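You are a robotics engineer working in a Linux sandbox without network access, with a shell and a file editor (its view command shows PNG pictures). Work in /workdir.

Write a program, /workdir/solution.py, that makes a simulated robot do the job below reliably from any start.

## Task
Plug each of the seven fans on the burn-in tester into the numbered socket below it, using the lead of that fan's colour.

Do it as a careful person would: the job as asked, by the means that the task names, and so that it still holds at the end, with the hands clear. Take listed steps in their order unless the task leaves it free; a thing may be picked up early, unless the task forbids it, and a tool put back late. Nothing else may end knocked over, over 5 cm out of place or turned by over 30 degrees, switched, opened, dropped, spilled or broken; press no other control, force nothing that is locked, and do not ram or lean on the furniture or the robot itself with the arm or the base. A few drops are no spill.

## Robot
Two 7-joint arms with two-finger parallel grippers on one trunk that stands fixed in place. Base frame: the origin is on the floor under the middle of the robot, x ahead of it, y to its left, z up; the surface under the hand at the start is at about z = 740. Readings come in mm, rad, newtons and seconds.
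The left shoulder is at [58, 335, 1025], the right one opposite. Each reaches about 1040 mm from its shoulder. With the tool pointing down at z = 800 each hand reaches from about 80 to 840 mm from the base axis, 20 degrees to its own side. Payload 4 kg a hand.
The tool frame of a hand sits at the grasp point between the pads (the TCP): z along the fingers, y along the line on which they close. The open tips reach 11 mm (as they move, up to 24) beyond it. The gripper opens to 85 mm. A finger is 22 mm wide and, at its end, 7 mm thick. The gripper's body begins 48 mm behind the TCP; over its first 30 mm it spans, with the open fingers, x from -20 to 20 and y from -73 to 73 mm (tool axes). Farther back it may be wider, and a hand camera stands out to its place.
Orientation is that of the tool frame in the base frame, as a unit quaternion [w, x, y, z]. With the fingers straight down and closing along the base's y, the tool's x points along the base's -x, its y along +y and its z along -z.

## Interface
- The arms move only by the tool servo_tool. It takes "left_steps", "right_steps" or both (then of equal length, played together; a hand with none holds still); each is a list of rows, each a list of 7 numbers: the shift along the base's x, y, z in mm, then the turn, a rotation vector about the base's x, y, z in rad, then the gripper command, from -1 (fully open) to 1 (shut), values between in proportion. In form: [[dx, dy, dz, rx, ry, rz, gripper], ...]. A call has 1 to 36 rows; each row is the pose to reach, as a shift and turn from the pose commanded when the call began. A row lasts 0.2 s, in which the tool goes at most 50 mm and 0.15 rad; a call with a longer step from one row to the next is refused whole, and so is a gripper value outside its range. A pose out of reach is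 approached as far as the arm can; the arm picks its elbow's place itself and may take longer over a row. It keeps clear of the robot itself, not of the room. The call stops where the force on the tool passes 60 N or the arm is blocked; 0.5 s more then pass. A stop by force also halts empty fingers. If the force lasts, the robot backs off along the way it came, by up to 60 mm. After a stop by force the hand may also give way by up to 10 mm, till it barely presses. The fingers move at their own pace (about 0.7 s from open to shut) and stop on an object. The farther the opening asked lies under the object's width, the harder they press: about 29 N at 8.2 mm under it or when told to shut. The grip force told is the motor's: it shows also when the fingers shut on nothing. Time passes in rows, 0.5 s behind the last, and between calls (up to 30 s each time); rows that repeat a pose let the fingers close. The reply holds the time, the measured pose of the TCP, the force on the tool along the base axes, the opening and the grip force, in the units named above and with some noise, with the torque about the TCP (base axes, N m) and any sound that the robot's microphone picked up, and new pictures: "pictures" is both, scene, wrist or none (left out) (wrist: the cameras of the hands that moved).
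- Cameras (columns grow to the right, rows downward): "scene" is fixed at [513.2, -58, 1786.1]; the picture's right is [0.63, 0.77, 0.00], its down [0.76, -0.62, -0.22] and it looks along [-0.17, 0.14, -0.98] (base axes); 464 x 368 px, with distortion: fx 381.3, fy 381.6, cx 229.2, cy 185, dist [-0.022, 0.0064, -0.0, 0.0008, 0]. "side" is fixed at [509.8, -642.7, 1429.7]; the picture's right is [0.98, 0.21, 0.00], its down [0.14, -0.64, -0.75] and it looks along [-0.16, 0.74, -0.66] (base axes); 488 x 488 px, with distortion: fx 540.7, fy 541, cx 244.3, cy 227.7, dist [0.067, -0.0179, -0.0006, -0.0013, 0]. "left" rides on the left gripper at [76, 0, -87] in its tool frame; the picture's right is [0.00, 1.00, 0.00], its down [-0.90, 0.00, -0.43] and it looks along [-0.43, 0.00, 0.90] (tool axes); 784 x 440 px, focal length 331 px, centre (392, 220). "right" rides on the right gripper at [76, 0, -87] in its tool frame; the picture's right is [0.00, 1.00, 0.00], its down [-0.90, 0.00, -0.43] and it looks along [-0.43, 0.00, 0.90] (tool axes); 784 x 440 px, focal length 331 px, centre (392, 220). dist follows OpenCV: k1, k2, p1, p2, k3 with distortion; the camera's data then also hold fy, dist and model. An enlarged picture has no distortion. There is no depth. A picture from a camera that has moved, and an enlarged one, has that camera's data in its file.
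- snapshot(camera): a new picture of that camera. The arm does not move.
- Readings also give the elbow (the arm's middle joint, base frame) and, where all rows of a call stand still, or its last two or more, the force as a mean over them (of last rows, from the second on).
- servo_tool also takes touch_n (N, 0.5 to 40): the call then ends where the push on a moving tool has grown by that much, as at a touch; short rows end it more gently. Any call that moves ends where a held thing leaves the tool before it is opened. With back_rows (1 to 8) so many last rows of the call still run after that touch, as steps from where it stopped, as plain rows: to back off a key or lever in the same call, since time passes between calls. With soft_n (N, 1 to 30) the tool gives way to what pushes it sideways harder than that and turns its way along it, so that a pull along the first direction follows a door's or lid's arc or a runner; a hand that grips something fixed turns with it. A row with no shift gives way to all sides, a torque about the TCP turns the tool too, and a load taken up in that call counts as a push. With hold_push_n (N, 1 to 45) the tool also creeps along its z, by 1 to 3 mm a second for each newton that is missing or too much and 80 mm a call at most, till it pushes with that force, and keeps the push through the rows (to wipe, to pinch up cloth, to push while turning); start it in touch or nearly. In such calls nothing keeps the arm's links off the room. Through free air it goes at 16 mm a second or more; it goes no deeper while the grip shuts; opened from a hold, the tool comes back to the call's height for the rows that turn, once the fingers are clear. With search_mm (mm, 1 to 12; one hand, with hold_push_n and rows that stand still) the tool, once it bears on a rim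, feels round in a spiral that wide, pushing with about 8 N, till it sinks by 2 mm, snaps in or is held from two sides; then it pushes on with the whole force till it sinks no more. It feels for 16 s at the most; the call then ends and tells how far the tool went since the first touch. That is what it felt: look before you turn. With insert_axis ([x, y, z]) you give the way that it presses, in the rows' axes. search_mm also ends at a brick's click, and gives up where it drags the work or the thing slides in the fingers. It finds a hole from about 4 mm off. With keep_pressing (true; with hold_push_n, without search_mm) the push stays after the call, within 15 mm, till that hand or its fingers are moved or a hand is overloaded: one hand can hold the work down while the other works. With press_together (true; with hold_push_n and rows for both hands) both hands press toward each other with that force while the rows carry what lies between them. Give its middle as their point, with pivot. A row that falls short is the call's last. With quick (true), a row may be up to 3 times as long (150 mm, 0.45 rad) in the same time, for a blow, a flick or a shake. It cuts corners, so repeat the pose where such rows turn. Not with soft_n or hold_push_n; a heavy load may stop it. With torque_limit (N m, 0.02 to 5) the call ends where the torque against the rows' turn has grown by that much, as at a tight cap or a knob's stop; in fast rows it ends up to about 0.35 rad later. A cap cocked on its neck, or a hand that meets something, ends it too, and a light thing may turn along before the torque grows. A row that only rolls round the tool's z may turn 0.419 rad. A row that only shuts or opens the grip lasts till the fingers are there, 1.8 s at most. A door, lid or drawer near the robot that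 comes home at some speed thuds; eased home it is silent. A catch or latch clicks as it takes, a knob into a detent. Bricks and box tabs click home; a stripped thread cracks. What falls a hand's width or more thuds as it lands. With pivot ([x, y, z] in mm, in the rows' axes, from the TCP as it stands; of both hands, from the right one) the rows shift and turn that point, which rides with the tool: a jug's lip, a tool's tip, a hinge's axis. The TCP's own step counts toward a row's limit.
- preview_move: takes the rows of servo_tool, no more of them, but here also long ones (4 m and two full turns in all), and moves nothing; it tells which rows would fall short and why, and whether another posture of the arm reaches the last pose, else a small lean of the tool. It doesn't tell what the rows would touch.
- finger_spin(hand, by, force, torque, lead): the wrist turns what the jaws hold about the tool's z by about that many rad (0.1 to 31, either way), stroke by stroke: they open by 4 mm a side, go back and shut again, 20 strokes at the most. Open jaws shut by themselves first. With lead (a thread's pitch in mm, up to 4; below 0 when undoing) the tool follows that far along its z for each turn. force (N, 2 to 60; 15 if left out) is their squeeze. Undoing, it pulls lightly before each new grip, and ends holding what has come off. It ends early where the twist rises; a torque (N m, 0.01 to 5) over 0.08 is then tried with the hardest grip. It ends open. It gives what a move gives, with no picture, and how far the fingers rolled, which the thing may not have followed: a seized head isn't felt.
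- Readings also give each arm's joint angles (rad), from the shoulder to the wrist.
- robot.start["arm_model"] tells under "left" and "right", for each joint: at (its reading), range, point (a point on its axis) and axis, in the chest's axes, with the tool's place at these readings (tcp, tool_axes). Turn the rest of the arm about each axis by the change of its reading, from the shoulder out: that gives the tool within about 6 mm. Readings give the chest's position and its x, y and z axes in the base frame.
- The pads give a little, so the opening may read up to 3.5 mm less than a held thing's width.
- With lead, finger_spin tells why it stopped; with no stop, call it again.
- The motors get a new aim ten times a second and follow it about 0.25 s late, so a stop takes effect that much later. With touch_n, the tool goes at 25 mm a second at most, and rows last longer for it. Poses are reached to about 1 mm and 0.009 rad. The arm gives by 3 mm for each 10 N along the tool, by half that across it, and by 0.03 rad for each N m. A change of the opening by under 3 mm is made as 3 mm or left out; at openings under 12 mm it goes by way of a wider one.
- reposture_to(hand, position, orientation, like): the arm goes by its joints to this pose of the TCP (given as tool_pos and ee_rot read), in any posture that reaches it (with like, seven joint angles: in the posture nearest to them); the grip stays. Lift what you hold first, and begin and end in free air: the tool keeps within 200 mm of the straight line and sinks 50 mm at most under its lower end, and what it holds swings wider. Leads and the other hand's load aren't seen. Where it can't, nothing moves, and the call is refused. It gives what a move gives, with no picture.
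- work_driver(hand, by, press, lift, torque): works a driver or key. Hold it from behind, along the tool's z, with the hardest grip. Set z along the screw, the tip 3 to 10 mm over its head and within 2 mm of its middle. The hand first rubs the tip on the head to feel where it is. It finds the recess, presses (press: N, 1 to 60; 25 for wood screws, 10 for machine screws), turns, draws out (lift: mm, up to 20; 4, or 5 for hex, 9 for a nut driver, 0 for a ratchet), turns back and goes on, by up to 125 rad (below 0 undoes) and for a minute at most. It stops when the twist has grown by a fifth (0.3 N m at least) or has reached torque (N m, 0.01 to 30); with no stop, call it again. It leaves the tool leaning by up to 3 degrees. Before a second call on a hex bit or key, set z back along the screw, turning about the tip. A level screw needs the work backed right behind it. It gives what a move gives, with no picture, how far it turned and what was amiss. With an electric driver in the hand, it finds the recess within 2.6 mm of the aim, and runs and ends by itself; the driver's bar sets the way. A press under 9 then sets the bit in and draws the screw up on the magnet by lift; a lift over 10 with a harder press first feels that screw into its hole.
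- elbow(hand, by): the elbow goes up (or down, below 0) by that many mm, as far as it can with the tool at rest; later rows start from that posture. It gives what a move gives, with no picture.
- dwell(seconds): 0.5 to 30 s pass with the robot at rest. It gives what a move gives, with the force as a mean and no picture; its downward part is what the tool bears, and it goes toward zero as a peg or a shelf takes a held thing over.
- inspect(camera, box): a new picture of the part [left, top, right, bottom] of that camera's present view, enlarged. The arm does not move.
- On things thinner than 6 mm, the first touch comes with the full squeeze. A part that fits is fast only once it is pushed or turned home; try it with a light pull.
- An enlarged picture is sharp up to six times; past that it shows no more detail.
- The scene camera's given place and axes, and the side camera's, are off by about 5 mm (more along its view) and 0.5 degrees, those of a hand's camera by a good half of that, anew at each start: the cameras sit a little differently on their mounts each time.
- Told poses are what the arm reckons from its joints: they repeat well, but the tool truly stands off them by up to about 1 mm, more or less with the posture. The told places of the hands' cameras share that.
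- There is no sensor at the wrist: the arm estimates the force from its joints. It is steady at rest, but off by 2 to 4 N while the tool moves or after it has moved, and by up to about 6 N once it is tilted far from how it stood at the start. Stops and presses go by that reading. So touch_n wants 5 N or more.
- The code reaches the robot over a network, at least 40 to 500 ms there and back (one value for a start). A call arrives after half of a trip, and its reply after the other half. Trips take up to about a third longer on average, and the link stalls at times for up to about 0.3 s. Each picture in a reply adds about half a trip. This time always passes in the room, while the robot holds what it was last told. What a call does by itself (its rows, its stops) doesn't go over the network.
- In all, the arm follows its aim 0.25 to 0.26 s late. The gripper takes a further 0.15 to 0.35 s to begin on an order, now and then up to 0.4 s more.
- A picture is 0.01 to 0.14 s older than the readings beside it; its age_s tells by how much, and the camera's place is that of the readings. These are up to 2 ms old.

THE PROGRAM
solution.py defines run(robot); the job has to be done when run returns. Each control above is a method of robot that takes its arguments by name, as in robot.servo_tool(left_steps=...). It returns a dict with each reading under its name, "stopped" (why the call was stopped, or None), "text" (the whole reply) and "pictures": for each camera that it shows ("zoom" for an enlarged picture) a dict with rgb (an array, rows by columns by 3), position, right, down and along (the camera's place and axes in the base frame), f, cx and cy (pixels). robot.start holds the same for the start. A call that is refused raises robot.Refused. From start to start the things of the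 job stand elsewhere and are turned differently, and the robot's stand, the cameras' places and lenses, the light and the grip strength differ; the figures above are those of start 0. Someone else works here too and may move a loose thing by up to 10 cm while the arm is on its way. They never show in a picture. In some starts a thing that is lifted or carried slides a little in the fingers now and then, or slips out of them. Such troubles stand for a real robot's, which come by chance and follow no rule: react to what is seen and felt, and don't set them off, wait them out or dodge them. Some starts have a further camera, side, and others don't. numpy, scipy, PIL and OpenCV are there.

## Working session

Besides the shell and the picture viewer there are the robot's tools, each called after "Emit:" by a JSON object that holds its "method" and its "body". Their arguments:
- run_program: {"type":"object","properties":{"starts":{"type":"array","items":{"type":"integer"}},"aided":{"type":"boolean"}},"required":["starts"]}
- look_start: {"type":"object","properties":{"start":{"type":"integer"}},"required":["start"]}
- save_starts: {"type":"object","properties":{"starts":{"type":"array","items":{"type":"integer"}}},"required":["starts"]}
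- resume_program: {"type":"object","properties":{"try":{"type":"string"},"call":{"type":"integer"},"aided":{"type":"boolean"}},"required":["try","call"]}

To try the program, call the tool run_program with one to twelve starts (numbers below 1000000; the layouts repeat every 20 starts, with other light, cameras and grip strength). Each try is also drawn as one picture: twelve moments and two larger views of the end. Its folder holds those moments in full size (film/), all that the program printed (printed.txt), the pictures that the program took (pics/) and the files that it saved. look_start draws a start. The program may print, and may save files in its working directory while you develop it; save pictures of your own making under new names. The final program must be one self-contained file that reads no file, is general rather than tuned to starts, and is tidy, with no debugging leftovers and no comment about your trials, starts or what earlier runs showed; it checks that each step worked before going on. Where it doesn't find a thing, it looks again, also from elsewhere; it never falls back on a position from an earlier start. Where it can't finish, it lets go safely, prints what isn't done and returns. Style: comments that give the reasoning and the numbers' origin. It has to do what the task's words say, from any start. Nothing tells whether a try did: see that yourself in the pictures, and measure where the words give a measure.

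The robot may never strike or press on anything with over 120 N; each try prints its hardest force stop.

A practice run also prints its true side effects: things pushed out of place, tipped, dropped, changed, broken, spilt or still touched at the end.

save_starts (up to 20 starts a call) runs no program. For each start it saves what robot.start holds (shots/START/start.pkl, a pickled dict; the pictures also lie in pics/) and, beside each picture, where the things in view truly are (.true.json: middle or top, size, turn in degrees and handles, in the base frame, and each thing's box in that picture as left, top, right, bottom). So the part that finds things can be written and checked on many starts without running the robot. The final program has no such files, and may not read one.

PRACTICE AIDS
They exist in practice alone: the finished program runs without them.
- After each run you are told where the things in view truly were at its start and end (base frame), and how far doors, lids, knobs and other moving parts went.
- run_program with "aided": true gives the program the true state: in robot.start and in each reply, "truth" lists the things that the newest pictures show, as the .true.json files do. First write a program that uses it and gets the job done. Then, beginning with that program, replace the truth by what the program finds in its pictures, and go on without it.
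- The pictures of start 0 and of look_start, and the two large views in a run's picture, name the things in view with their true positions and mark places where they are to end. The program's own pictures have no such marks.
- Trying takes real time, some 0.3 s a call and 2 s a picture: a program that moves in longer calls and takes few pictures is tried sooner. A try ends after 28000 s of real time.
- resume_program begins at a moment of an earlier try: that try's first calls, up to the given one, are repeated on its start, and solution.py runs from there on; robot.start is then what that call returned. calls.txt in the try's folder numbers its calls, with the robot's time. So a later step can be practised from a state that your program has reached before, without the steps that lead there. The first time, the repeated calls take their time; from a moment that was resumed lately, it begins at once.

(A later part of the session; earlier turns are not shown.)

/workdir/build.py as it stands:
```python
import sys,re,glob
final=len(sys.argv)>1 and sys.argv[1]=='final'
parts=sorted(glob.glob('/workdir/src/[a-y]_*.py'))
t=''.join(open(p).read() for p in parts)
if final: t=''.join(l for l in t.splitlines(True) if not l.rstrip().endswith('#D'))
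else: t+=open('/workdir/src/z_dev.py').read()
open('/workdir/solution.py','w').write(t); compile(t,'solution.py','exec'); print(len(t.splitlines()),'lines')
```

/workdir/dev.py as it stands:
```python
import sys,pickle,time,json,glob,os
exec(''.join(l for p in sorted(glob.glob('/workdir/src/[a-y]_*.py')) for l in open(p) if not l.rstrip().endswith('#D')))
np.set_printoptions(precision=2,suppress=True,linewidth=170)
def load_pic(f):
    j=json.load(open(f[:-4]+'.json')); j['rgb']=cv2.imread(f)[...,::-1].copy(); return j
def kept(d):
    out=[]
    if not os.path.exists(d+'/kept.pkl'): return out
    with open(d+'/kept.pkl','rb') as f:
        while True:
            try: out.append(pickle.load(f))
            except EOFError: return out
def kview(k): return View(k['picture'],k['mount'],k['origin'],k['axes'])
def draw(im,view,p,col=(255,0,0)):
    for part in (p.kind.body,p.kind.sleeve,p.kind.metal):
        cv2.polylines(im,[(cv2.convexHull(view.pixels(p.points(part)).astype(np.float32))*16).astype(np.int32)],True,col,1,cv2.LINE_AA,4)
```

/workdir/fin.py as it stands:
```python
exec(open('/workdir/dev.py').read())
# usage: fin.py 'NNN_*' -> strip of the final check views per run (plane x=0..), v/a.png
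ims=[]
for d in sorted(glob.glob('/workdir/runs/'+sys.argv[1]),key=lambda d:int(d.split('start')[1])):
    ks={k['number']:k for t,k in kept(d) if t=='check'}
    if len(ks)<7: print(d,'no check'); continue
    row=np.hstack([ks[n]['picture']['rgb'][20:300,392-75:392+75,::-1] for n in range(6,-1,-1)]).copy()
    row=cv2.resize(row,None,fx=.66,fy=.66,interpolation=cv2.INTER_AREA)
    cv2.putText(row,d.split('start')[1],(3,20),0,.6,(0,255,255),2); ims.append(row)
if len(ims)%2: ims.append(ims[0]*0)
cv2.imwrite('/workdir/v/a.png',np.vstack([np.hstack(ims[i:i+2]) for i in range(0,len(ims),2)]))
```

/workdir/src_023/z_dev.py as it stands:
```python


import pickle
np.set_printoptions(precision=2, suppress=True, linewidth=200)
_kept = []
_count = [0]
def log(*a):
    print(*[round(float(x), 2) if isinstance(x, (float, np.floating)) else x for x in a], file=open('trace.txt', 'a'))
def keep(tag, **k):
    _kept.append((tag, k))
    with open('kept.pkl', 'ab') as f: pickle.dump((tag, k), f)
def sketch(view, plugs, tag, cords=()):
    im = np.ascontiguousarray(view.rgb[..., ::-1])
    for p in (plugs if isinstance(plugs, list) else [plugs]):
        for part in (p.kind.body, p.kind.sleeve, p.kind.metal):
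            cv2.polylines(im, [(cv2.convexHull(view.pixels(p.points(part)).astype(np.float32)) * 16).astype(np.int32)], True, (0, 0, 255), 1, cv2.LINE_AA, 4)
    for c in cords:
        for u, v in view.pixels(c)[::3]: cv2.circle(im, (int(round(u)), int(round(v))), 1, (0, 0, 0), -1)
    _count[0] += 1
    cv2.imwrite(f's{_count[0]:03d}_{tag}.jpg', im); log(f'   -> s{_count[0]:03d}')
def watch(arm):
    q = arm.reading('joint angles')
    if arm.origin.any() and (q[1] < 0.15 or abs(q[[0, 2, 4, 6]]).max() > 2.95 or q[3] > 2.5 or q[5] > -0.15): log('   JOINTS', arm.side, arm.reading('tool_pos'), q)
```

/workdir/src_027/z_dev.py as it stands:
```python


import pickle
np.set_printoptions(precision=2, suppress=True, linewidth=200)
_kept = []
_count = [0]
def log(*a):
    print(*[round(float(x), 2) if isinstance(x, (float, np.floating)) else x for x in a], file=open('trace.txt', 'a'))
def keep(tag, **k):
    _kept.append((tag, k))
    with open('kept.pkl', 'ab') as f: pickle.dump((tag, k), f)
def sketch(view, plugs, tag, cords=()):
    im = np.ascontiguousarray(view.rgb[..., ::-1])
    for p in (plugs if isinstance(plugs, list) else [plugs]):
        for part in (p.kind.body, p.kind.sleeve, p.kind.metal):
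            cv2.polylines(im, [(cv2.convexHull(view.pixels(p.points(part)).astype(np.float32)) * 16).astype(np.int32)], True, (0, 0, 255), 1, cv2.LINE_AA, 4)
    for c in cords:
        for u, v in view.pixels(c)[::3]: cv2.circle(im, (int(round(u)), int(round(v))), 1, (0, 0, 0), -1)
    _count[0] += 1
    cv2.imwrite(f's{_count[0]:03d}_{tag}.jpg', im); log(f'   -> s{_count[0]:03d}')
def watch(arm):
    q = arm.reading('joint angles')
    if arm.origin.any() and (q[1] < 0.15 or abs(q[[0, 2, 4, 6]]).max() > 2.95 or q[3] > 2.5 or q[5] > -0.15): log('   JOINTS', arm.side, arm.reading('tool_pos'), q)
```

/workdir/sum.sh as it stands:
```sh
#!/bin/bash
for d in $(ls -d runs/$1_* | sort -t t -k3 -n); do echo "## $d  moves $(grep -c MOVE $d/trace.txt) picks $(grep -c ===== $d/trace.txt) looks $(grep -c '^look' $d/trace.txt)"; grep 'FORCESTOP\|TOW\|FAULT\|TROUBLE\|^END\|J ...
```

```bash
cd /workdir && grep "^shut\|^touched\|^TOW\|^rest" runs/034_start35/trace.txt | sed 's/  */ /g' | cut -c1-70 | paste -sd'|' | fold -w 220; python - <<'E'
import numpy as np
t=[float(l.split()[1]) for l in open('/workdir/runs/034_start35/calls.txt')]
print(t[274:282])
E
grep -n "FORCE\|force" runs/034_start35/calls.txt | head -3; ls runs/034_start35/pics | head -4; cat runs/034_start35/pics/*277* 2>/dev/null | head -c 300
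```

```text
TOW the small plug of the yellow lead [-72.95 28.3 4.16 0.18 0. 0. ] -|shut 2.0 [ 0.51 -0.13 0.06] [0.1 2. 1.5]|shut 16.8 [-0.04 0.16 -0.27] [0.3 0.2 1.7]|shut 12.8 [0.1 0.39 0.48] [0.3 0.7 1. ]|TOW the wide plug of the 
green lead [-14.33 16.05 4.6 -0.72 -0. -0.02]|shut 2.0 [-0.16 -0.62 0.06] [ 0.3 1.2 -0.8]|shut 12.4 [0.32 0.28 0.61] [ 1.2 1.4 -0.4]|shut 16.8 [0.15 0.57 0.12] [-1. 1.8 1.9]|shut 17.2 [0.36 0.55 0.43] [-0.1 0.7 0.5]|shut
 12.4 [ 0.5 -0.27 0.31] [-0.1 0.9 0.9]|shut 12.4 [ 0.88 -0.05 0.18] [-0.7 0.9 -0.7]|shut 16.8 [0.21 0.33 0.51] [0. 0.1 2.2]|shut 16.8 [0.31 0.05 0.75] [-0.6 0.1 -1.4]|shut 12.4 [ 0.61 -0.17 0.49] [0.1 2. 0.2]|shut 16.8 [
0.28 0.53 0.24] [-0.3 1.5 -1.1]|shut 12.4 [ 0.42 0.26 -0.29] [0.4 0.9 1.1]|shut 16.8 [-0.48 0.61 0.75] [ 0.5 -0.2 1.8]|shut 12.4 [0.03 0.63 0.39] [1. 2. 1.]|shut 16.8 [0.13 0.35 0.46] [-0.7 0.8 0. ]|shut 12.4 [ 0.64 -0.0
4 0.37] [1. 1.6 0.5]|shut 17.2 [ 0.06 -0.19 -0.12] [-1.9 -0.5 -0.1]|rest True [-0.54 0.79 0.04 -0. 0. 0.01] [-0.81 3.5 -1.7 ]|shut 16.8 [0.22 0.13 0.32] [1.3 2.7 2.3]|rest True [-0.16 0.15 0.39 -0. -0.01 0. ] [-5.2 2.81 
-0.3 ]|shut 17.2 [-0. -0.17 0.05] [0.5 2. 1.7]|rest True [-0.06 0.38 0.49 0. -0.01 0. ] [-3.7 1.3 3.6]|shut 17.2 [ 0.92 -0.33 0.03] [-0.1 1. -0.3]|rest True [ 0.37 0.12 0.96 -0. 0. -0. ] [-4.2 2.4 2.8]|shut 12.4 [0.66 0.
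6 0.09] [0. 0.3 2.3]|rest True [ 0.52 0.16 0.9 -0. -0. 0. ] [-4. 1.5 2.1]|shut 12.4 [0.91 0.91 0.84] [-0.5 0.7 0. ]|rest True [ 0.62 -0.09 0.63 -0.01 -0. 0. ] [-1.7 1.2 -0.3]|shut 12.4 [-0.4 -0.41 0.85] [0.5 1.2 1.6]|res
t True [ 0.35 -0.2 0.37 -0. 0. 0. ] [-0.8 1.2 0.9]|shut 12.4 [0.69 0.49 0.05] [-0.4 0.8 0.4]|rest True [ 0.52 0.12 -0.03 0.01 0. -0. ] [-2.6 0.5 -3. ]|shut 12.4 [-0.07 -0.33 -0.47] [-1.7 0.9 -0.8]|rest True [ 0.28 0.47 0
.67 0. -0. 0.01] [-3.7 -0.11 -0.5 ]|shut 12.4 [-0.39 0. -0.08] [-1.4 -0.5 -0.5]|rest True [0. 0.47 0.66 0.01 0.01 0. ] [-2.31 3.7 -1.3 ]|shut 12.4 [0.61 0.08 0.15] [-0.2 0.4 -0.3]|rest True [ 0.29 0.3 0.02 -0. 0. -0. ] [
-1.7 0.4 -0.4]
[531.0, 533.9, 536.6, 540.4, 544.0, 547.6, 548.9, 551.4]
320_left.json
320_left.png
321_left.json
321_left.png
```

```bash
cd /workdir && python build.py
```

```text
1420 lines
```

Emit:
{"method": "run_program", "body": {"starts": [40,41,42,43,44,45,46,47,48,49]}}

```text
start 40: the program ran to its end; ended at 753 s after 438 calls; force stops 0; side effects: none; picture: runs/037_start40/film.png
truly, at the start (base frame, mm): test lead middle [360.0, 316.0, 742.0]; wide plug middle [433.0, 346.0, 744.0], turned -83.0 degrees; small plug middle [437.0, 306.0, 744.0], turned -83.0 degrees; test lead middle [369.0, 179.0, 742.0]; wide plug middle [439.0, 215.0, 744.0], turned -78.0 degrees; small plug middle [447.0, 176.0, 744.0], turned -78.0 degrees; test lead middle [358.0, 111.0, 742.0]; wide plug middle [436.0, 128.0, 744.0], turned -92.0 degrees; small plug middle [434.0, 88.0, 744.0], turned -92.0 degrees; test lead middle [342.0, 20.0, 742.0]; wide plug middle [416.0, 48.0, 744.0], turned -84.0 degrees; small plug middle [420.0, 9.0, 744.0], turned -84.0 degrees; test lead middle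 [316.0, -73.0, 742.0]; wide plug middle [386.0, -36.0, 744.0], turned -77.0 degrees; small plug middle [395.0, -75.0, 744.0], turned -77.0 degrees; test lead middle [340.0, -140.0, 742.0]
truly, at the end (base frame, mm): test lead middle [430.0, 252.0, 798.0]; wide plug middle [474.0, 290.0, 770.0], turned -90.0 degrees; small plug middle [524.0, 250.0, 822.0], turned -90.0 degrees; test lead middle [430.0, 172.0, 797.0]; wide plug middle [474.0, 210.0, 770.0], turned -90.0 degrees; small plug middle [524.0, 170.0, 822.0], turned -90.0 degrees; test lead middle [429.0, 92.0, 797.0]; wide plug middle [474.0, 130.0, 770.0], turned -90.0 degrees; small plug middle [524.0, 90.0, 822.0], turned -90.0 degrees; test lead middle [430.0, 12.0, 797.0]; wide plug middle [474.0, 50.0, 770.0], turned -90.0 degrees; small plug middle [524.0, 10.0, 822.0], turned -90.0 degrees; test lead middle [429.0, -67.0, 797.0]; wide plug middle [474.0, -30.0, 770.0], turned -90.0 degrees; small plug middle [524.0, -70.0, 822.0], turned -90.0 degrees; test lead middle [430.0, -148.0, 797.0]
All seven fans are plugged in.

start 41: the program ran to its end; ended at 928 s after 495 calls; force stops 0; side effects: none; picture: runs/037_start41/film.png
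truly, at the start (base frame, mm): test lead middle [295.0, 238.0, 743.0]; wide plug middle [375.0, 239.0, 744.0], turned -106.0 degrees; small plug middle [360.0, 193.0, 745.0], turned -108.0 degrees; test lead middle [356.0, 188.0, 742.0]; wide plug middle [434.0, 202.0, 744.0], turned -95.0 degrees; small plug middle [430.0, 162.0, 744.0], turned -94.0 degrees; test lead middle [321.0, 61.0, 742.0]; wide plug middle [395.0, 88.0, 744.0], turned -84.0 degrees; small plug middle [399.0, 48.0, 744.0], turned -84.0 degrees; test lead middle [363.0, -26.0, 742.0]; wide plug middle [438.0, -3.0, 744.0], turned -88.0 degrees; small plug middle [439.0, -43.0, 744.0], turned -88.0 degrees; test lead middle [306.0, -105.0, 742.0]; wide plug middle [381.0, -80.0, 744.0], turned -86.0 degrees; small plug middle [384.0, -119.0, 744.0], turned -86.0 degrees; test lead middle [351.0, -175.0, 742.0]
truly, at the end (base frame, mm): test lead middle [430.0, 202.0, 798.0]; wide plug middle [474.0, 240.0, 770.0], turned -90.0 degrees; small plug middle [524.0, 200.0, 822.0], turned -90.0 degrees; test lead middle [430.0, 122.0, 798.0]; wide plug middle [474.0, 160.0, 770.0], turned -90.0 degrees; small plug middle [524.0, 120.0, 822.0], turned -90.0 degrees; test lead middle [429.0, 42.0, 797.0]; wide plug middle [474.0, 80.0, 770.0], turned -90.0 degrees; small plug middle [524.0, 40.0, 822.0], turned -90.0 degrees; test lead middle [430.0, -37.0, 798.0]; wide plug middle [474.0, 0.0, 770.0], turned -90.0 degrees; small plug middle [524.0, -40.0, 822.0], turned -90.0 degrees; test lead middle [429.0, -118.0, 797.0]; wide plug middle [474.0, -80.0, 770.0], turned -90.0 degrees; small plug middle [524.0, -120.0, 822.0], turned -90.0 degrees; test lead middle [430.0, -198.0, 798.0]
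All seven fans are plugged in.

start 42: the program ran to its end; ended at 899 s after 500 calls; force stops 0; side effects: none; picture: runs/037_start42/film.png
truly, at the start (base frame, mm): test lead middle [493.0, 320.0, 742.0]; wide plug middle [572.0, 328.0, 744.0], turned -100.0 degrees; small plug middle [565.0, 288.0, 744.0], turned -100.0 degrees; test lead middle [497.0, 199.0, 742.0]; wide plug middle [574.0, 216.0, 744.0], turned -92.0 degrees; small plug middle [573.0, 176.0, 744.0], turned -92.0 degrees; test lead middle [527.0, 120.0, 742.0]; wide plug middle [603.0, 144.0, 744.0], turned -87.0 degrees; small plug middle [605.0, 104.0, 744.0], turned -87.0 degrees; test lead middle [511.0, 66.0, 742.0]; wide plug middle [590.0, 66.0, 744.0], turned -105.0 degrees; small plug middle [580.0, 28.0, 744.0], turned -105.0 degrees; test lead middle [450.0, -63.0, 742.0]; wide plug middle [525.0, -38.0, 744.0], turned -86.0 degrees; small plug middle [527.0, -78.0, 744.0], turned -86.0 degrees; test lead middle [511.0, -108.0, 742.0]
truly, at the end (base frame, mm): test lead middle [580.0, 252.0, 797.0]; wide plug middle [624.0, 290.0, 770.0], turned -90.0 degrees; small plug middle [674.0, 250.0, 822.0], turned -90.0 degrees; test lead middle [580.0, 172.0, 798.0]; wide plug middle [624.0, 210.0, 770.0], turned -90.0 degrees; small plug middle [674.0, 170.0, 822.0], turned -90.0 degrees; test lead middle [579.0, 93.0, 797.0]; wide plug middle [624.0, 130.0, 770.0], turned -90.0 degrees; small plug middle [674.0, 90.0, 822.0], turned -90.0 degrees; test lead middle [580.0, 13.0, 797.0]; wide plug middle [624.0, 50.0, 770.0], turned -90.0 degrees; small plug middle [674.0, 10.0, 822.0], turned -90.0 degrees; test lead middle [579.0, -67.0, 797.0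]; wide plug middle [624.0, -30.0, 770.0], turned -90.0 degrees; small plug middle [674.0, -69.0, 822.0], turned -90.0 degrees; test lead middle [581.0, -151.0, 798.0]
All seven fans are plugged in.

start 43: the program ran to its end; ended at 749 s after 444 calls; force stops 0; side effects: none; picture: runs/037_start43/film.png
truly, at the start (base frame, mm): test lead middle [391.0, 302.0, 742.0]; wide plug middle [468.0, 288.0, 744.0], turned -115.0 degrees; small plug middle [451.0, 252.0, 744.0], turned -115.0 degrees; test lead middle [417.0, 191.0, 742.0]; wide plug middle [495.0, 203.0, 744.0], turned -97.0 degrees; small plug middle [491.0, 163.0, 744.0], turned -97.0 degrees; test lead middle [436.0, 108.0, 742.0]; wide plug middle [513.0, 126.0, 744.0], turned -91.0 degrees; small plug middle [512.0, 86.0, 744.0], turned -91.0 degrees; test lead middle [426.0, 23.0, 742.0]; wide plug middle [502.0, 43.0, 744.0], turned -90.0 degrees; small plug middle [502.0, 3.0, 744.0], turned -90.0 degrees; test lead middle [473.0, -69.0, 742.0]; wide plug middle [542.0, -32.0, 744.0], turned -77.0 degrees; small plug middle [551.0, -71.0, 744.0], turned -77.0 degrees; test lead middle [434.0, -142.0, 742.0]
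truly, at the end (base frame, mm): test lead middle [530.0, 252.0, 798.0]; wide plug middle [574.0, 290.0, 770.0], turned -90.0 degrees; small plug middle [624.0, 250.0, 822.0], turned -90.0 degrees; test lead middle [530.0, 172.0, 798.0]; wide plug middle [574.0, 210.0, 770.0], turned -90.0 degrees; small plug middle [624.0, 170.0, 822.0], turned -90.0 degrees; test lead middle [529.0, 92.0, 797.0]; wide plug middle [574.0, 130.0, 770.0], turned -90.0 degrees; small plug middle [624.0, 90.0, 822.0], turned -90.0 degrees; test lead middle [530.0, 12.0, 797.0]; wide plug middle [574.0, 50.0, 770.0], turned -90.0 degrees; small plug middle [624.0, 10.0, 822.0], turned -90.0 degrees; test lead middle [530.0, -67.0, 797.0]; wide plug middle [574.0, -30.0, 770.0], turned -90.0 degrees; small plug middle [624.0, -70.0, 822.0], turned -90.0 degrees; test lead middle [530.0, -148.0, 798.0]
All seven fans are plugged in.

start 44: the program ran to its end; ended at 838 s after 458 calls; force stops 0; side effects: none; picture: runs/037_start44/film.png
truly, at the start (base frame, mm): test lead middle [322.0, 401.0, 742.0]; wide plug middle [401.0, 396.0, 744.0], turned -109.0 degrees; small plug middle [387.0, 358.0, 744.0], turned -109.0 degrees; test lead middle [283.0, 247.0, 742.0]; wide plug middle [361.0, 261.0, 744.0], turned -95.0 degrees; small plug middle [357.0, 221.0, 744.0], turned -95.0 degrees; test lead middle [319.0, 170.0, 742.0]; wide plug middle [397.0, 185.0, 744.0], turned -93.0 degrees; small plug middle [394.0, 146.0, 744.0], turned -93.0 degrees; test lead middle [317.0, 50.0, 742.0]; wide plug middle [377.0, 95.0, 744.0], turned -60.0 degrees; small plug middle [397.0, 60.0, 744.0], turned -60.0 degrees; test lead middle [290.0, -5.0, 743.0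]; wide plug middle [363.0, 14.0, 744.0], turned -85.0 degrees; small plug middle [366.0, -26.0, 744.0], turned -85.0 degrees; test lead middle [222.0, -41.0, 742.0]
truly, at the end (base frame, mm): test lead middle [380.0, 302.0, 797.0]; wide plug middle [424.0, 340.0, 770.0], turned -90.0 degrees; small plug middle [474.0, 300.0, 822.0], turned -90.0 degrees; test lead middle [380.0, 222.0, 797.0]; wide plug middle [424.0, 260.0, 770.0], turned -90.0 degrees; small plug middle [474.0, 220.0, 822.0], turned -90.0 degrees; test lead middle [379.0, 142.0, 797.0]; wide plug middle [424.0, 180.0, 770.0], turned -90.0 degrees; small plug middle [474.0, 140.0, 822.0], turned -90.0 degrees; test lead middle [377.0, 72.0, 799.0]; wide plug middle [424.0, 100.0, 770.0], turned -90.0 degrees; small plug middle [474.0, 60.0, 822.0], turned -90.0 degrees; test lead middle [377.0, -10.0, 797.0]; wide plug middle [424.0, 20.0, 770.0], turned -90.0 degrees; small plug middle [474.0, -20.0, 822.0], turned -90.0 degrees; test lead middle [380.0, -98.0, 797.0]
All seven fans are plugged in.

start 45: the program ran to its end; ended at 788 s after 468 calls; force stops 0; side effects: none; picture: runs/037_start45/film.png
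truly, at the start (base frame, mm): test lead middle [365.0, 226.0, 742.0]; wide plug middle [441.0, 244.0, 744.0], turned -92.0 degrees; small plug middle [440.0, 204.0, 744.0], turned -92.0 degrees; test lead middle [310.0, 92.0, 742.0]; wide plug middle [388.0, 106.0, 744.0], turned -95.0 degrees; small plug middle [384.0, 67.0, 744.0], turned -95.0 degrees; test lead middle [411.0, 69.0, 742.0]; wide plug middle [489.0, 82.0, 744.0], turned -95.0 degrees; small plug middle [485.0, 42.0, 744.0], turned -95.0 degrees; test lead middle [390.0, -24.0, 742.0]; wide plug middle [466.0, -1.0, 744.0], turned -89.0 degrees; small plug middle [467.0, -41.0, 744.0], turned -89.0 degrees; test lead middle [391.0, -108.0, 742.0]; wide plug middle [467.0, -84.0, 744.0], turned -87.0 degrees; small plug middle [469.0, -124.0, 744.0], turned -87.0 degrees; test lead middle [396.0, -177.0, 742.0]
truly, at the end (base frame, mm): test lead middle [480.0, 202.0, 798.0]; wide plug middle [524.0, 240.0, 770.0], turned -90.0 degrees; small plug middle [574.0, 200.0, 822.0], turned -90.0 degrees; test lead middle [480.0, 122.0, 798.0]; wide plug middle [524.0, 160.0, 770.0], turned -90.0 degrees; small plug middle [574.0, 120.0, 822.0], turned -90.0 degrees; test lead middle [479.0, 43.0, 797.0]; wide plug middle [524.0, 80.0, 770.0], turned -90.0 degrees; small plug middle [574.0, 40.0, 822.0], turned -90.0 degrees; test lead middle [480.0, -38.0, 797.0]; wide plug middle [524.0, 0.0, 770.0], turned -90.0 degrees; small plug middle [574.0, -40.0, 822.0], turned -90.0 degrees; test lead middle [480.0, -117.0, 797.0]; wide plug middle [524.0, -80.0, 770.0], turned -90.0 degrees; small plug middle [574.0, -120.0, 822.0], turned -90.0 degrees; test lead middle [480.0, -198.0, 798.0]
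All seven fans are plugged in.

start 46: the program ran to its end; ended at 892 s after 544 calls; force stops 0; side effects: none; picture: runs/037_start46/film.png
truly, at the start (base frame, mm): test lead middle [331.0, 259.0, 742.0]; wide plug middle [405.0, 288.0, 744.0], turned -84.0 degrees; small plug middle [409.0, 249.0, 744.0], turned -84.0 degrees; test lead middle [357.0, 167.0, 742.0]; wide plug middle [426.0, 206.0, 744.0], turned -76.0 degrees; small plug middle [436.0, 167.0, 744.0], turned -76.0 degrees; test lead middle [423.0, 102.0, 742.0]; wide plug middle [494.0, 138.0, 744.0], turned -78.0 degrees; small plug middle [502.0, 99.0, 744.0], turned -78.0 degrees; test lead middle [354.0, 43.0, 743.0]; wide plug middle [430.0, 63.0, 744.0], turned -91.0 degrees; small plug middle [430.0, 22.0, 745.0], turned -91.0 degrees; test lead middle [425.0, 26.0, 742.0]; wide plug middle [501.0, 47.0, 744.0], turned -89.0 degrees; small plug middle [501.0, 7.0, 744.0], turned -89.0 degrees; test lead middle [396.0, -166.0, 742.0]
truly, at the end (base frame, mm): test lead middle [480.0, 252.0, 797.0]; wide plug middle [524.0, 290.0, 770.0], turned -90.0 degrees; small plug middle [574.0, 250.0, 822.0], turned -90.0 degrees; test lead middle [480.0, 172.0, 797.0]; wide plug middle [524.0, 210.0, 770.0], turned -90.0 degrees; small plug middle [574.0, 170.0, 822.0], turned -90.0 degrees; test lead middle [480.0, 92.0, 796.0]; wide plug middle [524.0, 130.0, 770.0], turned -90.0 degrees; small plug middle [574.0, 90.0, 822.0], turned -90.0 degrees; test lead middle [480.0, 13.0, 797.0]; wide plug middle [524.0, 50.0, 770.0], turned -90.0 degrees; small plug middle [574.0, 10.0, 822.0], turned -90.0 degrees; test lead middle [479.0, -66.0, 797.0]; wide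 plug middle [524.0, -30.0, 770.0], turned -90.0 degrees; small plug middle [574.0, -70.0, 822.0], turned -90.0 degrees; test lead middle [480.0, -148.0, 798.0]
All seven fans are plugged in.

start 47: the program ran to its end; ended at 704 s after 455 calls; force stops 0; side effects: none; picture: runs/037_start47/film.png
truly, at the start (base frame, mm): test lead middle [393.0, 230.0, 742.0]; wide plug middle [443.0, 292.0, 744.0], turned -53.0 degrees; small plug middle [466.0, 260.0, 744.0], turned -54.0 degrees; test lead middle [375.0, 189.0, 744.0]; wide plug middle [450.0, 211.0, 745.0], turned -89.0 degrees; small plug middle [452.0, 170.0, 744.0], turned -90.0 degrees; test lead middle [396.0, 126.0, 742.0]; wide plug middle [475.0, 133.0, 744.0], turned -100.0 degrees; small plug middle [468.0, 93.0, 744.0], turned -100.0 degrees; test lead middle [374.0, 46.0, 742.0]; wide plug middle [453.0, 45.0, 744.0], turned -106.0 degrees; small plug middle [441.0, 7.0, 744.0], turned -106.0 degrees; test lead middle [372.0, -46.0, 742.0]; wide plug middle [450.0, -37.0, 744.0], turned -98.0 degrees; small plug middle [445.0, -76.0, 744.0], turned -98.0 degrees; test lead middle [351.0, -119.0, 742.0]
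truly, at the end (base frame, mm): test lead middle [480.0, 253.0, 798.0]; wide plug middle [524.0, 290.0, 770.0], turned -90.0 degrees; small plug middle [574.0, 250.0, 822.0], turned -90.0 degrees; test lead middle [480.0, 172.0, 798.0]; wide plug middle [524.0, 210.0, 770.0], turned -90.0 degrees; small plug middle [574.0, 170.0, 822.0], turned -90.0 degrees; test lead middle [479.0, 92.0, 797.0]; wide plug middle [524.0, 130.0, 770.0], turned -90.0 degrees; small plug middle [574.0, 90.0, 822.0], turned -90.0 degrees; test lead middle [480.0, 12.0, 797.0]; wide plug middle [524.0, 50.0, 770.0], turned -90.0 degrees; small plug middle [574.0, 10.0, 822.0], turned -90.0 degrees; test lead middle [480.0, -67.0, 797.0]; wide plug middle [524.0, -30.0, 770.0], turned -90.0 degrees; small plug middle [574.0, -70.0, 822.0], turned -90.0 degrees; test lead middle [480.0, -148.0, 796.0]
All seven fans are plugged in.

start 48: the program ran to its end; ended at 668 s after 436 calls; force stops 0; side effects: none; picture: runs/037_start48/film.png
truly, at the start (base frame, mm): test lead middle [402.0, 319.0, 742.0]; wide plug middle [469.0, 361.0, 744.0], turned -73.0 degrees; small plug middle [481.0, 323.0, 744.0], turned -73.0 degrees; test lead middle [365.0, 267.0, 742.0]; wide plug middle [444.0, 267.0, 744.0], turned -105.0 degrees; small plug middle [434.0, 229.0, 744.0], turned -105.0 degrees; test lead middle [421.0, 204.0, 742.0]; wide plug middle [499.0, 183.0, 744.0], turned -128.0 degrees; small plug middle [474.0, 152.0, 744.0], turned -128.0 degrees; test lead middle [359.0, 72.0, 742.0]; wide plug middle [430.0, 108.0, 744.0], turned -78.0 degrees; small plug middle [438.0, 69.0, 744.0], turned -78.0 degrees; test lead middle [412.0, -10.0, 742.0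]; wide plug middle [482.0, 27.0, 744.0], turned -77.0 degrees; small plug middle [491.0, -12.0, 744.0], turned -77.0 degrees; test lead middle [414.0, -67.0, 742.0]
truly, at the end (base frame, mm): test lead middle [480.0, 302.0, 798.0]; wide plug middle [524.0, 340.0, 770.0], turned -90.0 degrees; small plug middle [574.0, 300.0, 822.0], turned -90.0 degrees; test lead middle [480.0, 222.0, 798.0]; wide plug middle [524.0, 260.0, 770.0], turned -90.0 degrees; small plug middle [574.0, 220.0, 822.0], turned -90.0 degrees; test lead middle [484.0, 133.0, 798.0]; wide plug middle [524.0, 180.0, 770.0], turned -90.0 degrees; small plug middle [574.0, 140.0, 822.0], turned -90.0 degrees; test lead middle [480.0, 62.0, 797.0]; wide plug middle [524.0, 100.0, 770.0], turned -90.0 degrees; small plug middle [574.0, 60.0, 822.0], turned -90.0 degrees; test lead middle [479.0, -17.0, 797.0]; wide plug middle [524.0, 20.0, 770.0], turned -90.0 degrees; small plug middle [574.0, -20.0, 822.0], turned -90.0 degrees; test lead middle [480.0, -98.0, 797.0]
All seven fans are plugged in.

start 49: the program ran to its end; ended at 940 s after 489 calls; force stops 0; side effects: none; picture: runs/037_start49/film.png
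truly, at the start (base frame, mm): test lead middle [379.0, 298.0, 742.0]; wide plug middle [445.0, 345.0, 744.0], turned -69.0 degrees; small plug middle [455.0, 305.0, 744.0], turned -69.0 degrees; test lead middle [348.0, 245.0, 743.0]; wide plug middle [426.0, 241.0, 745.0], turned -108.0 degrees; small plug middle [415.0, 207.0, 744.0], turned -104.0 degrees; test lead middle [442.0, 200.0, 742.0]; wide plug middle [495.0, 262.0, 744.0], turned -81.0 degrees; small plug middle [501.0, 222.0, 744.0], turned -81.0 degrees; test lead middle [394.0, 79.0, 742.0]; wide plug middle [471.0, 96.0, 744.0], turned -93.0 degrees; small plug middle [469.0, 56.0, 744.0], turned -93.0 degrees; test lead middle [421.0, -2.0, 742.0]; wide plug middle [499.0, 13.0, 744.0], turned -94.0 degrees; small plug middle [496.0, -27.0, 744.0], turned -93.0 degrees; test lead middle [355.0, -73.0, 742.0]
truly, at the end (base frame, mm): test lead middle [480.0, 302.0, 798.0]; wide plug middle [524.0, 340.0, 770.0], turned -90.0 degrees; small plug middle [574.0, 300.0, 822.0], turned -90.0 degrees; test lead middle [480.0, 222.0, 797.0]; wide plug middle [524.0, 260.0, 770.0], turned -90.0 degrees; small plug middle [574.0, 220.0, 822.0], turned -90.0 degrees; test lead middle [497.0, 122.0, 796.0]; wide plug middle [524.0, 180.0, 770.0], turned -90.0 degrees; small plug middle [574.0, 140.0, 822.0], turned -90.0 degrees; test lead middle [480.0, 62.0, 797.0]; wide plug middle [524.0, 100.0, 770.0], turned -90.0 degrees; small plug middle [574.0, 60.0, 822.0], turned -90.0 degrees; test lead middle [480.0, -17.0, 797.0]; wide plug middle [524.0, 20.0, 770.0], turned -90.0 degrees; small plug middle [574.0, -20.0, 822.0], turned -90.0 degrees; test lead middle [480.0, -97.0, 798.0]
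All seven fans are plugged in.
```

```bash
cd /workdir && ./sum.sh 037 12; grep -c "rest False" runs/037*/trace.txt | paste -sd' '; python fin.py '037_*'
```

```text
## runs/037_start40  moves 8 picks 22 looks 29
      1 END [] 752.4
## runs/037_start41  moves 12 picks 26 looks 37
      1 touched [0.69 0.28 1.57] [0.5 1.1 3.4]
      1 END [] 927.9
## runs/037_start42  moves 13 picks 27 looks 37
      1 END [] 898.4
## runs/037_start43  moves 8 picks 22 looks 30
      1 END [] 749.3
## runs/037_start44  moves 9 picks 23 looks 32
      1 END [] 837.7
## runs/037_start45  moves 10 picks 24 looks 33
      1 END [] 788.2
## runs/037_start46  moves 14 picks 28 looks 45
      1  JOINTS left [449.6 429.6 1010.3] [-0.71 0.32 -0.61 1.66 -2.95 -1.23 0.05]
      1 END [] 891.6
## runs/037_start47  moves 9 picks 23 looks 34
      1  JOINTS left [450. 429.5 1009.3] [-0.7 0.32 -0.6 1.66 -2.96 -1.23 0.06]
      1 END [] 703.9
## runs/037_start48  moves 8 picks 22 looks 29
      1 END [] 668.0
## runs/037_start49  moves 12 picks 26 looks 36
      1 END [] 940.0
runs/037_start40/trace.txt:0 runs/037_start41/trace.txt:0 runs/037_start42/trace.txt:0 runs/037_start43/trace.txt:1 runs/037_start44/trace.txt:1 runs/037_start45/trace.txt:0 runs/037_start46/trace.txt:3 runs/037_start47/trace.txt:0 runs/037_start48/trace.txt:0 runs/037_start49/trace.txt:0
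```

View /workdir/v/a.png

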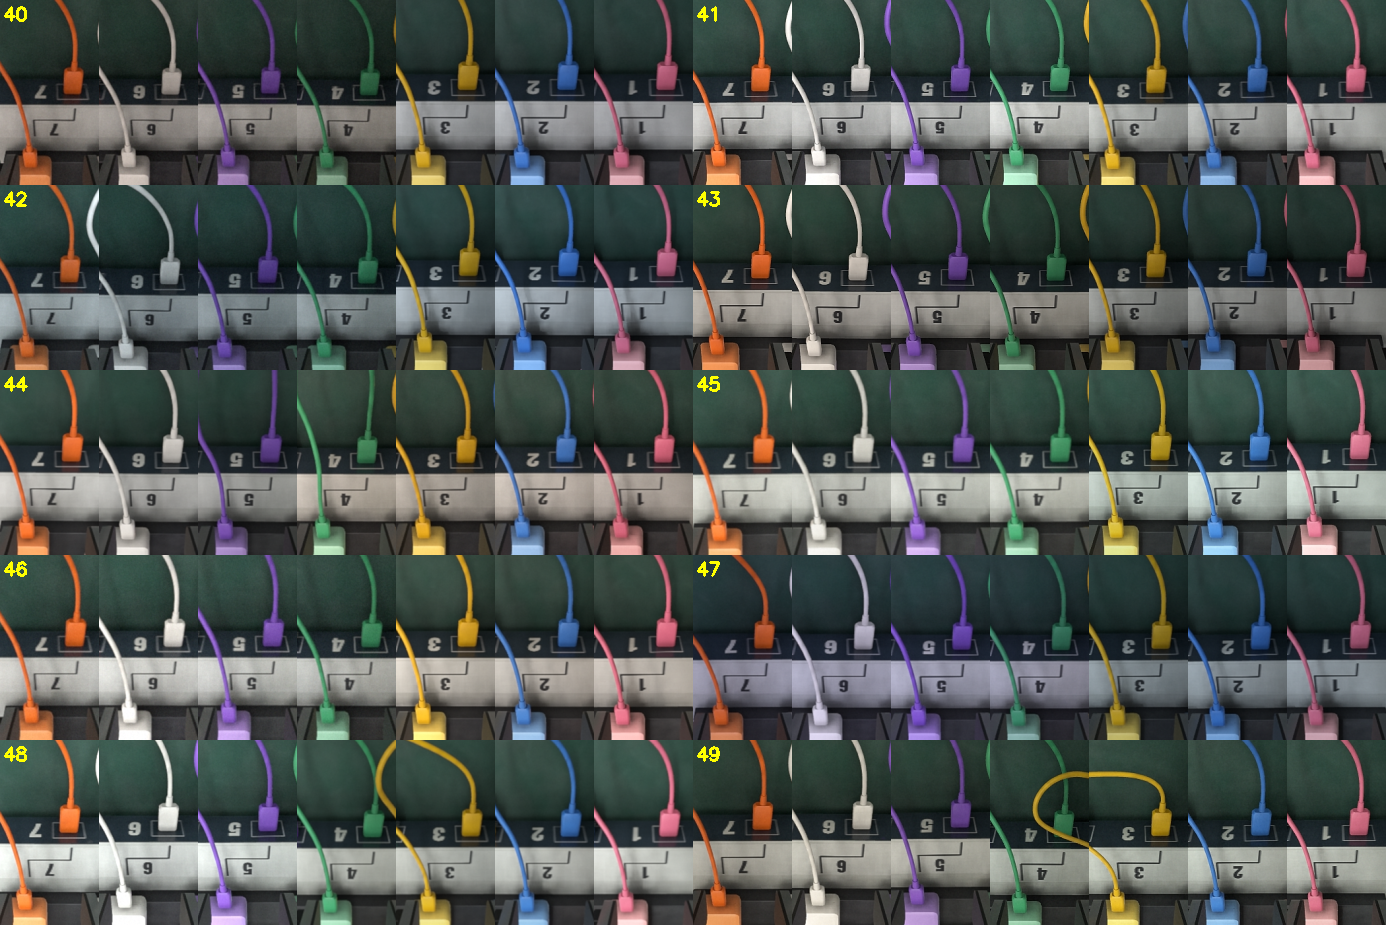

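```bash
cd /workdir && for s in 43 44 46; do grep -B9 -A9 "rest False" runs/037_start$s/trace.txt | grep "push\|rest\|=====\|held" | sed 's/  */ /g; s/\[ /[/g' | cut -c1-90 | paste -sd'|' | cut -c1-1800; echo; done
```

```text
held 0.96 [-0.07 0.07 -0.73 0. -0. -0. ]| push 6.94 [3.4 0.29 -0.4 ] [-5.91 -2.79 1.7 ] None| push 9.94 [3.9 0.09 -0.3 ] [-13.31 -4.97 3.7 ] None| push 12.94 [4.1 -0.01 -0.1 ] [-16.81 -6.27 4.5 ] None| push 15.94 [4.4 -0.01 0.1 ] [-22.52 -8.46 5.7 ] None|rest False [-5.23 0.66 0.18 -0. -0. -0. ] [-2.2 -1.6 1.1]| push 6.39 [3.2 0.19 0. ] [-5.1 0.01 2. ] None| push 9.39 [4.2 0.19 0.2 ] [-8.21 -2.98 2.6 ] None| push 12.39 [5.2 0.49 0.2 ] [-13.01 -3.98 3.4 ] None| push 15.39 [9.5 0.38 -0.1 ] [-11.31 -3.88 3.4 ] snap|rest True [0.77 0.2 -0.02 0. -0. -0. ] [0.5 2.4 -0.6]|===== the small plug of the purple lead right 619.5

held 1.0 [0.18 0.92 0.65 -0. -0.03 -0.02]| push 7.95 [3.7 0.49 0.8 ] [-9.91 -1.76 3.4 ] None| push 10.95 [4. 0.39 0.9 ] [-14.61 -3.35 5.1 ] None| push 13.95 [4.2 0.39 0.8 ] [-17.91 -3.44 5.7 ] None| push 16.95 [4.7 0.28 0.6 ] [-22.52 -4.82 6.6 ] None|rest False [-5.75 0.54 0. -0. -0. -0. ] [-2.2 0.21 0.4 ]| push 6.86 [3.7 -0.01 0.6 ] [-7.21 -2.17 2.7 ] None| push 9.86 [4.2 0.09 0.6 ] [-11.61 -2.46 3.5 ] None| push 12.86 [5.3 0.28 0.6 ] [-14.31 -2.15 3.5 ] None| push 15.86 [9.5 0.57 0.9 ] [-13.2 -1.15 3.8 ] snap|rest True [0.34 -0.33 0.01 0. -0. -0. ] [-3.1 1.41 0.4 ]|===== the small plug of the white lead right 729.3

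held 1.0 [-0.03 0.35 -0.37 0. -0.01 -0. ]| push 8.54 [5.4 -0.59 1.2 ] [-9.1 0.89 3.1 ] None| push 11.54 [5.6 -0.59 1.3 ] [-14.5 1.78 4.5 ] None| push 14.54 [5.8 -0.59 1.5 ] [-20.6 3.98 5.6 ] None|rest False [-5.24 -0.85 0.44 -0. -0. 0.01] [-3.6 1.3 1.1]| push 7.44 [3.7 -0.4 -0.1] [-9. 1.29 -0.1 ] None| push 10.44 [3.8 -0.5 -0.1] [-14.7 2.18 2.4 ] None| push 13.44 [4. -0.8 -0.3] [-20.5 4.58 3.4 ] None|rest False [-5.93 -1.39 -1.7 -0. -0.01 0. ] [-4. 0.2 -0.7]| push 8.24 [5.2 -0.09 0.4 ] [-6.9 -0.71 0.7 ] None| push 11.24 [6. -0.49 0.6 ] [-11.5 -0.11 2.6 ] None| push 14.24 [7.6 -0.79 0.7 ] [-15.1 1.28 2.2 ] None| push 17.24 [11.2 -1.29 0.9 ] [-13. 1.09 2.6 ] snap|rest True [0.72 -0.25 -0.18 -0. -0.01 0. ] [-2.8 -2. -2.3]|===== the small plug of the green lead right 735.2|held 1.0 [0. -0.46 0.2 -0. -0.01 0. ]| push 7.75 [3.8 0.49 0.8 ] [-10.4 -1.78 4.3 ] None| push 10.75 [4. 0.49 0.9 ] [-16.31 -3.47 6. ] None| push 13.75 [4.3 0.49 1. ] [-21.11 -5.06 7.9 ] None|rest False [-4.52 0.28 0.99 -0. 0. -0. ] [-0.2 -1.4 0.2]| push 8.07 [4.4 -0.21 1. ] [-9.7 -0.78 4. ] None| push 11.07 [5.6 -0.01 1.1 ] [-12.3 -1.78 4.9 ] None| push 14.07 [6.9 0.19 1.4 ] [-16. -2.27 5.2 ] None| push 17.07 [10.1 0.28 1.1 ] [-14.9 -0.67 5.7 ] snap|rest True [-0.22 -0.08 0.89 0. 0. 0. ] [-2.2 2.1 2.3]|===== the small plug of the orange lead right 832.0
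```

```bash
cd /workdir && ls && wc -l src/* && awk 'length>120' solution.py | head
```

```text
ba0.pkl
ba0.py
ba1.pkl
ba1.py
best_018.py
best_022.py
build.py
cmp_det.py
crop.py
dev.py
drift.py
faults.py
fin.py
fitdims.py
held.py
hook_check.py
jumps.py
looks.py
m2.py
mont.py
new_det.pkl
new_det2.pkl
old_det.pkl
old_e_job.py
old_f_job_020.py
pics
pushes.py
runs
see_det.py
shots
show.sh
sol_021.py
solution.py
src
src_023
src_027
start0
stat_push.py
sum.sh
t3.py
t_chk.py
t_chk2.py
t_cord.py
t_det.py
t_det2.py
t_flip.py
t_follow.py
t_link.py
t_link2.py
t_plan.py
t_raised.py
t_raised2.py
t_top.py
t_white.py
t_white2.py
tr.sh
tri.py
v
vis0.py
xlib.py
zl.py
   77 src/a_head.py
  197 src/b_view.py
  259 src/c_plug.py
  145 src/d_arm.py
  186 src/e_room.py
  532 src/f_job.py
   24 src/z_dev.py
 1420 total
        log('look', arm.side, x, y, ' '.join(f'{e.colour[:2]}{e.kind.name[0].upper()}({e.lying.pose[0]:.0f},{e.lying.pose[1]-e.hole[1]:.0f},{np.degrees(e.lying.pose[3]):.0f},q{e.lying.quality:.2f})' for e in self.ends if e.lying and not e.seated and self.table.covers(e.lying))) #D
        keep('over', picture=self.table.view.picture, mount=arm.mount, origin=arm.origin, axes=arm.axes, seated=[(e.colour, e.kind.name) for e in self.ends if e.seated]); sketch(self.table.view, [e.lying for e in self.ends if e.lying and not e.seated], 'look', [l.cord for l in self.leads if l.loose]) #D
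        log('hover', plug.quality, plug.pose, np.array([f.quality for f in fits[1:]]) if len(fits) > 1 else ''); sketch(near, plug, 'hover'); keep('hover', picture=near.picture, mount=arm.mount, origin=arm.origin, axes=arm.axes, guess=seen.pose, kind=end.kind.name, colour=end.colour) #D
        log('grip', grip.number, (grip.place - plug.pose[:3]) @ grip.rotation, angles(grip.rotation), grip.gap, grip.firm, grip.room(hard), grip.room(cords)) #D
        keep('held', picture=view.picture, mount=arm.mount, origin=arm.origin, axes=arm.axes, guess=guess.pose, kind=kind.name, colour=guess.colour, place=arm.place, rotation=arm.rotation) #D
        log('TOW', end, end.lying.pose, pinch.number, pinch.place, angles(pinch.rotation), pinch.room(hard), pinch.room(cords), by) #D
            keep('checkzoom', picture=view.picture, mount=arm.mount, origin=arm.origin, axes=arm.axes, colour=lead.colour, number=lead.number, kind=end.kind.name, seated=end.seated) #D
            if (there and out < 2) != end.seated or there and out >= 2: log('CHECK', end, end.seated, plug.quality, out); sketch(view, plug, 'check') #D
            cv2.polylines(im, [(cv2.convexHull(view.pixels(p.points(part)).astype(np.float32)) * 16).astype(np.int32)], True, (0, 0, 255), 1, cv2.LINE_AA, 4)
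    if 'passed its limit' in str(arm.reply['stopped']) or 'blocked' in str(arm.reply['stopped']): log('FORCESTOP', arm.side, arm.place, arm.reply['time'], str(arm.reply['stopped'])[:90])
```

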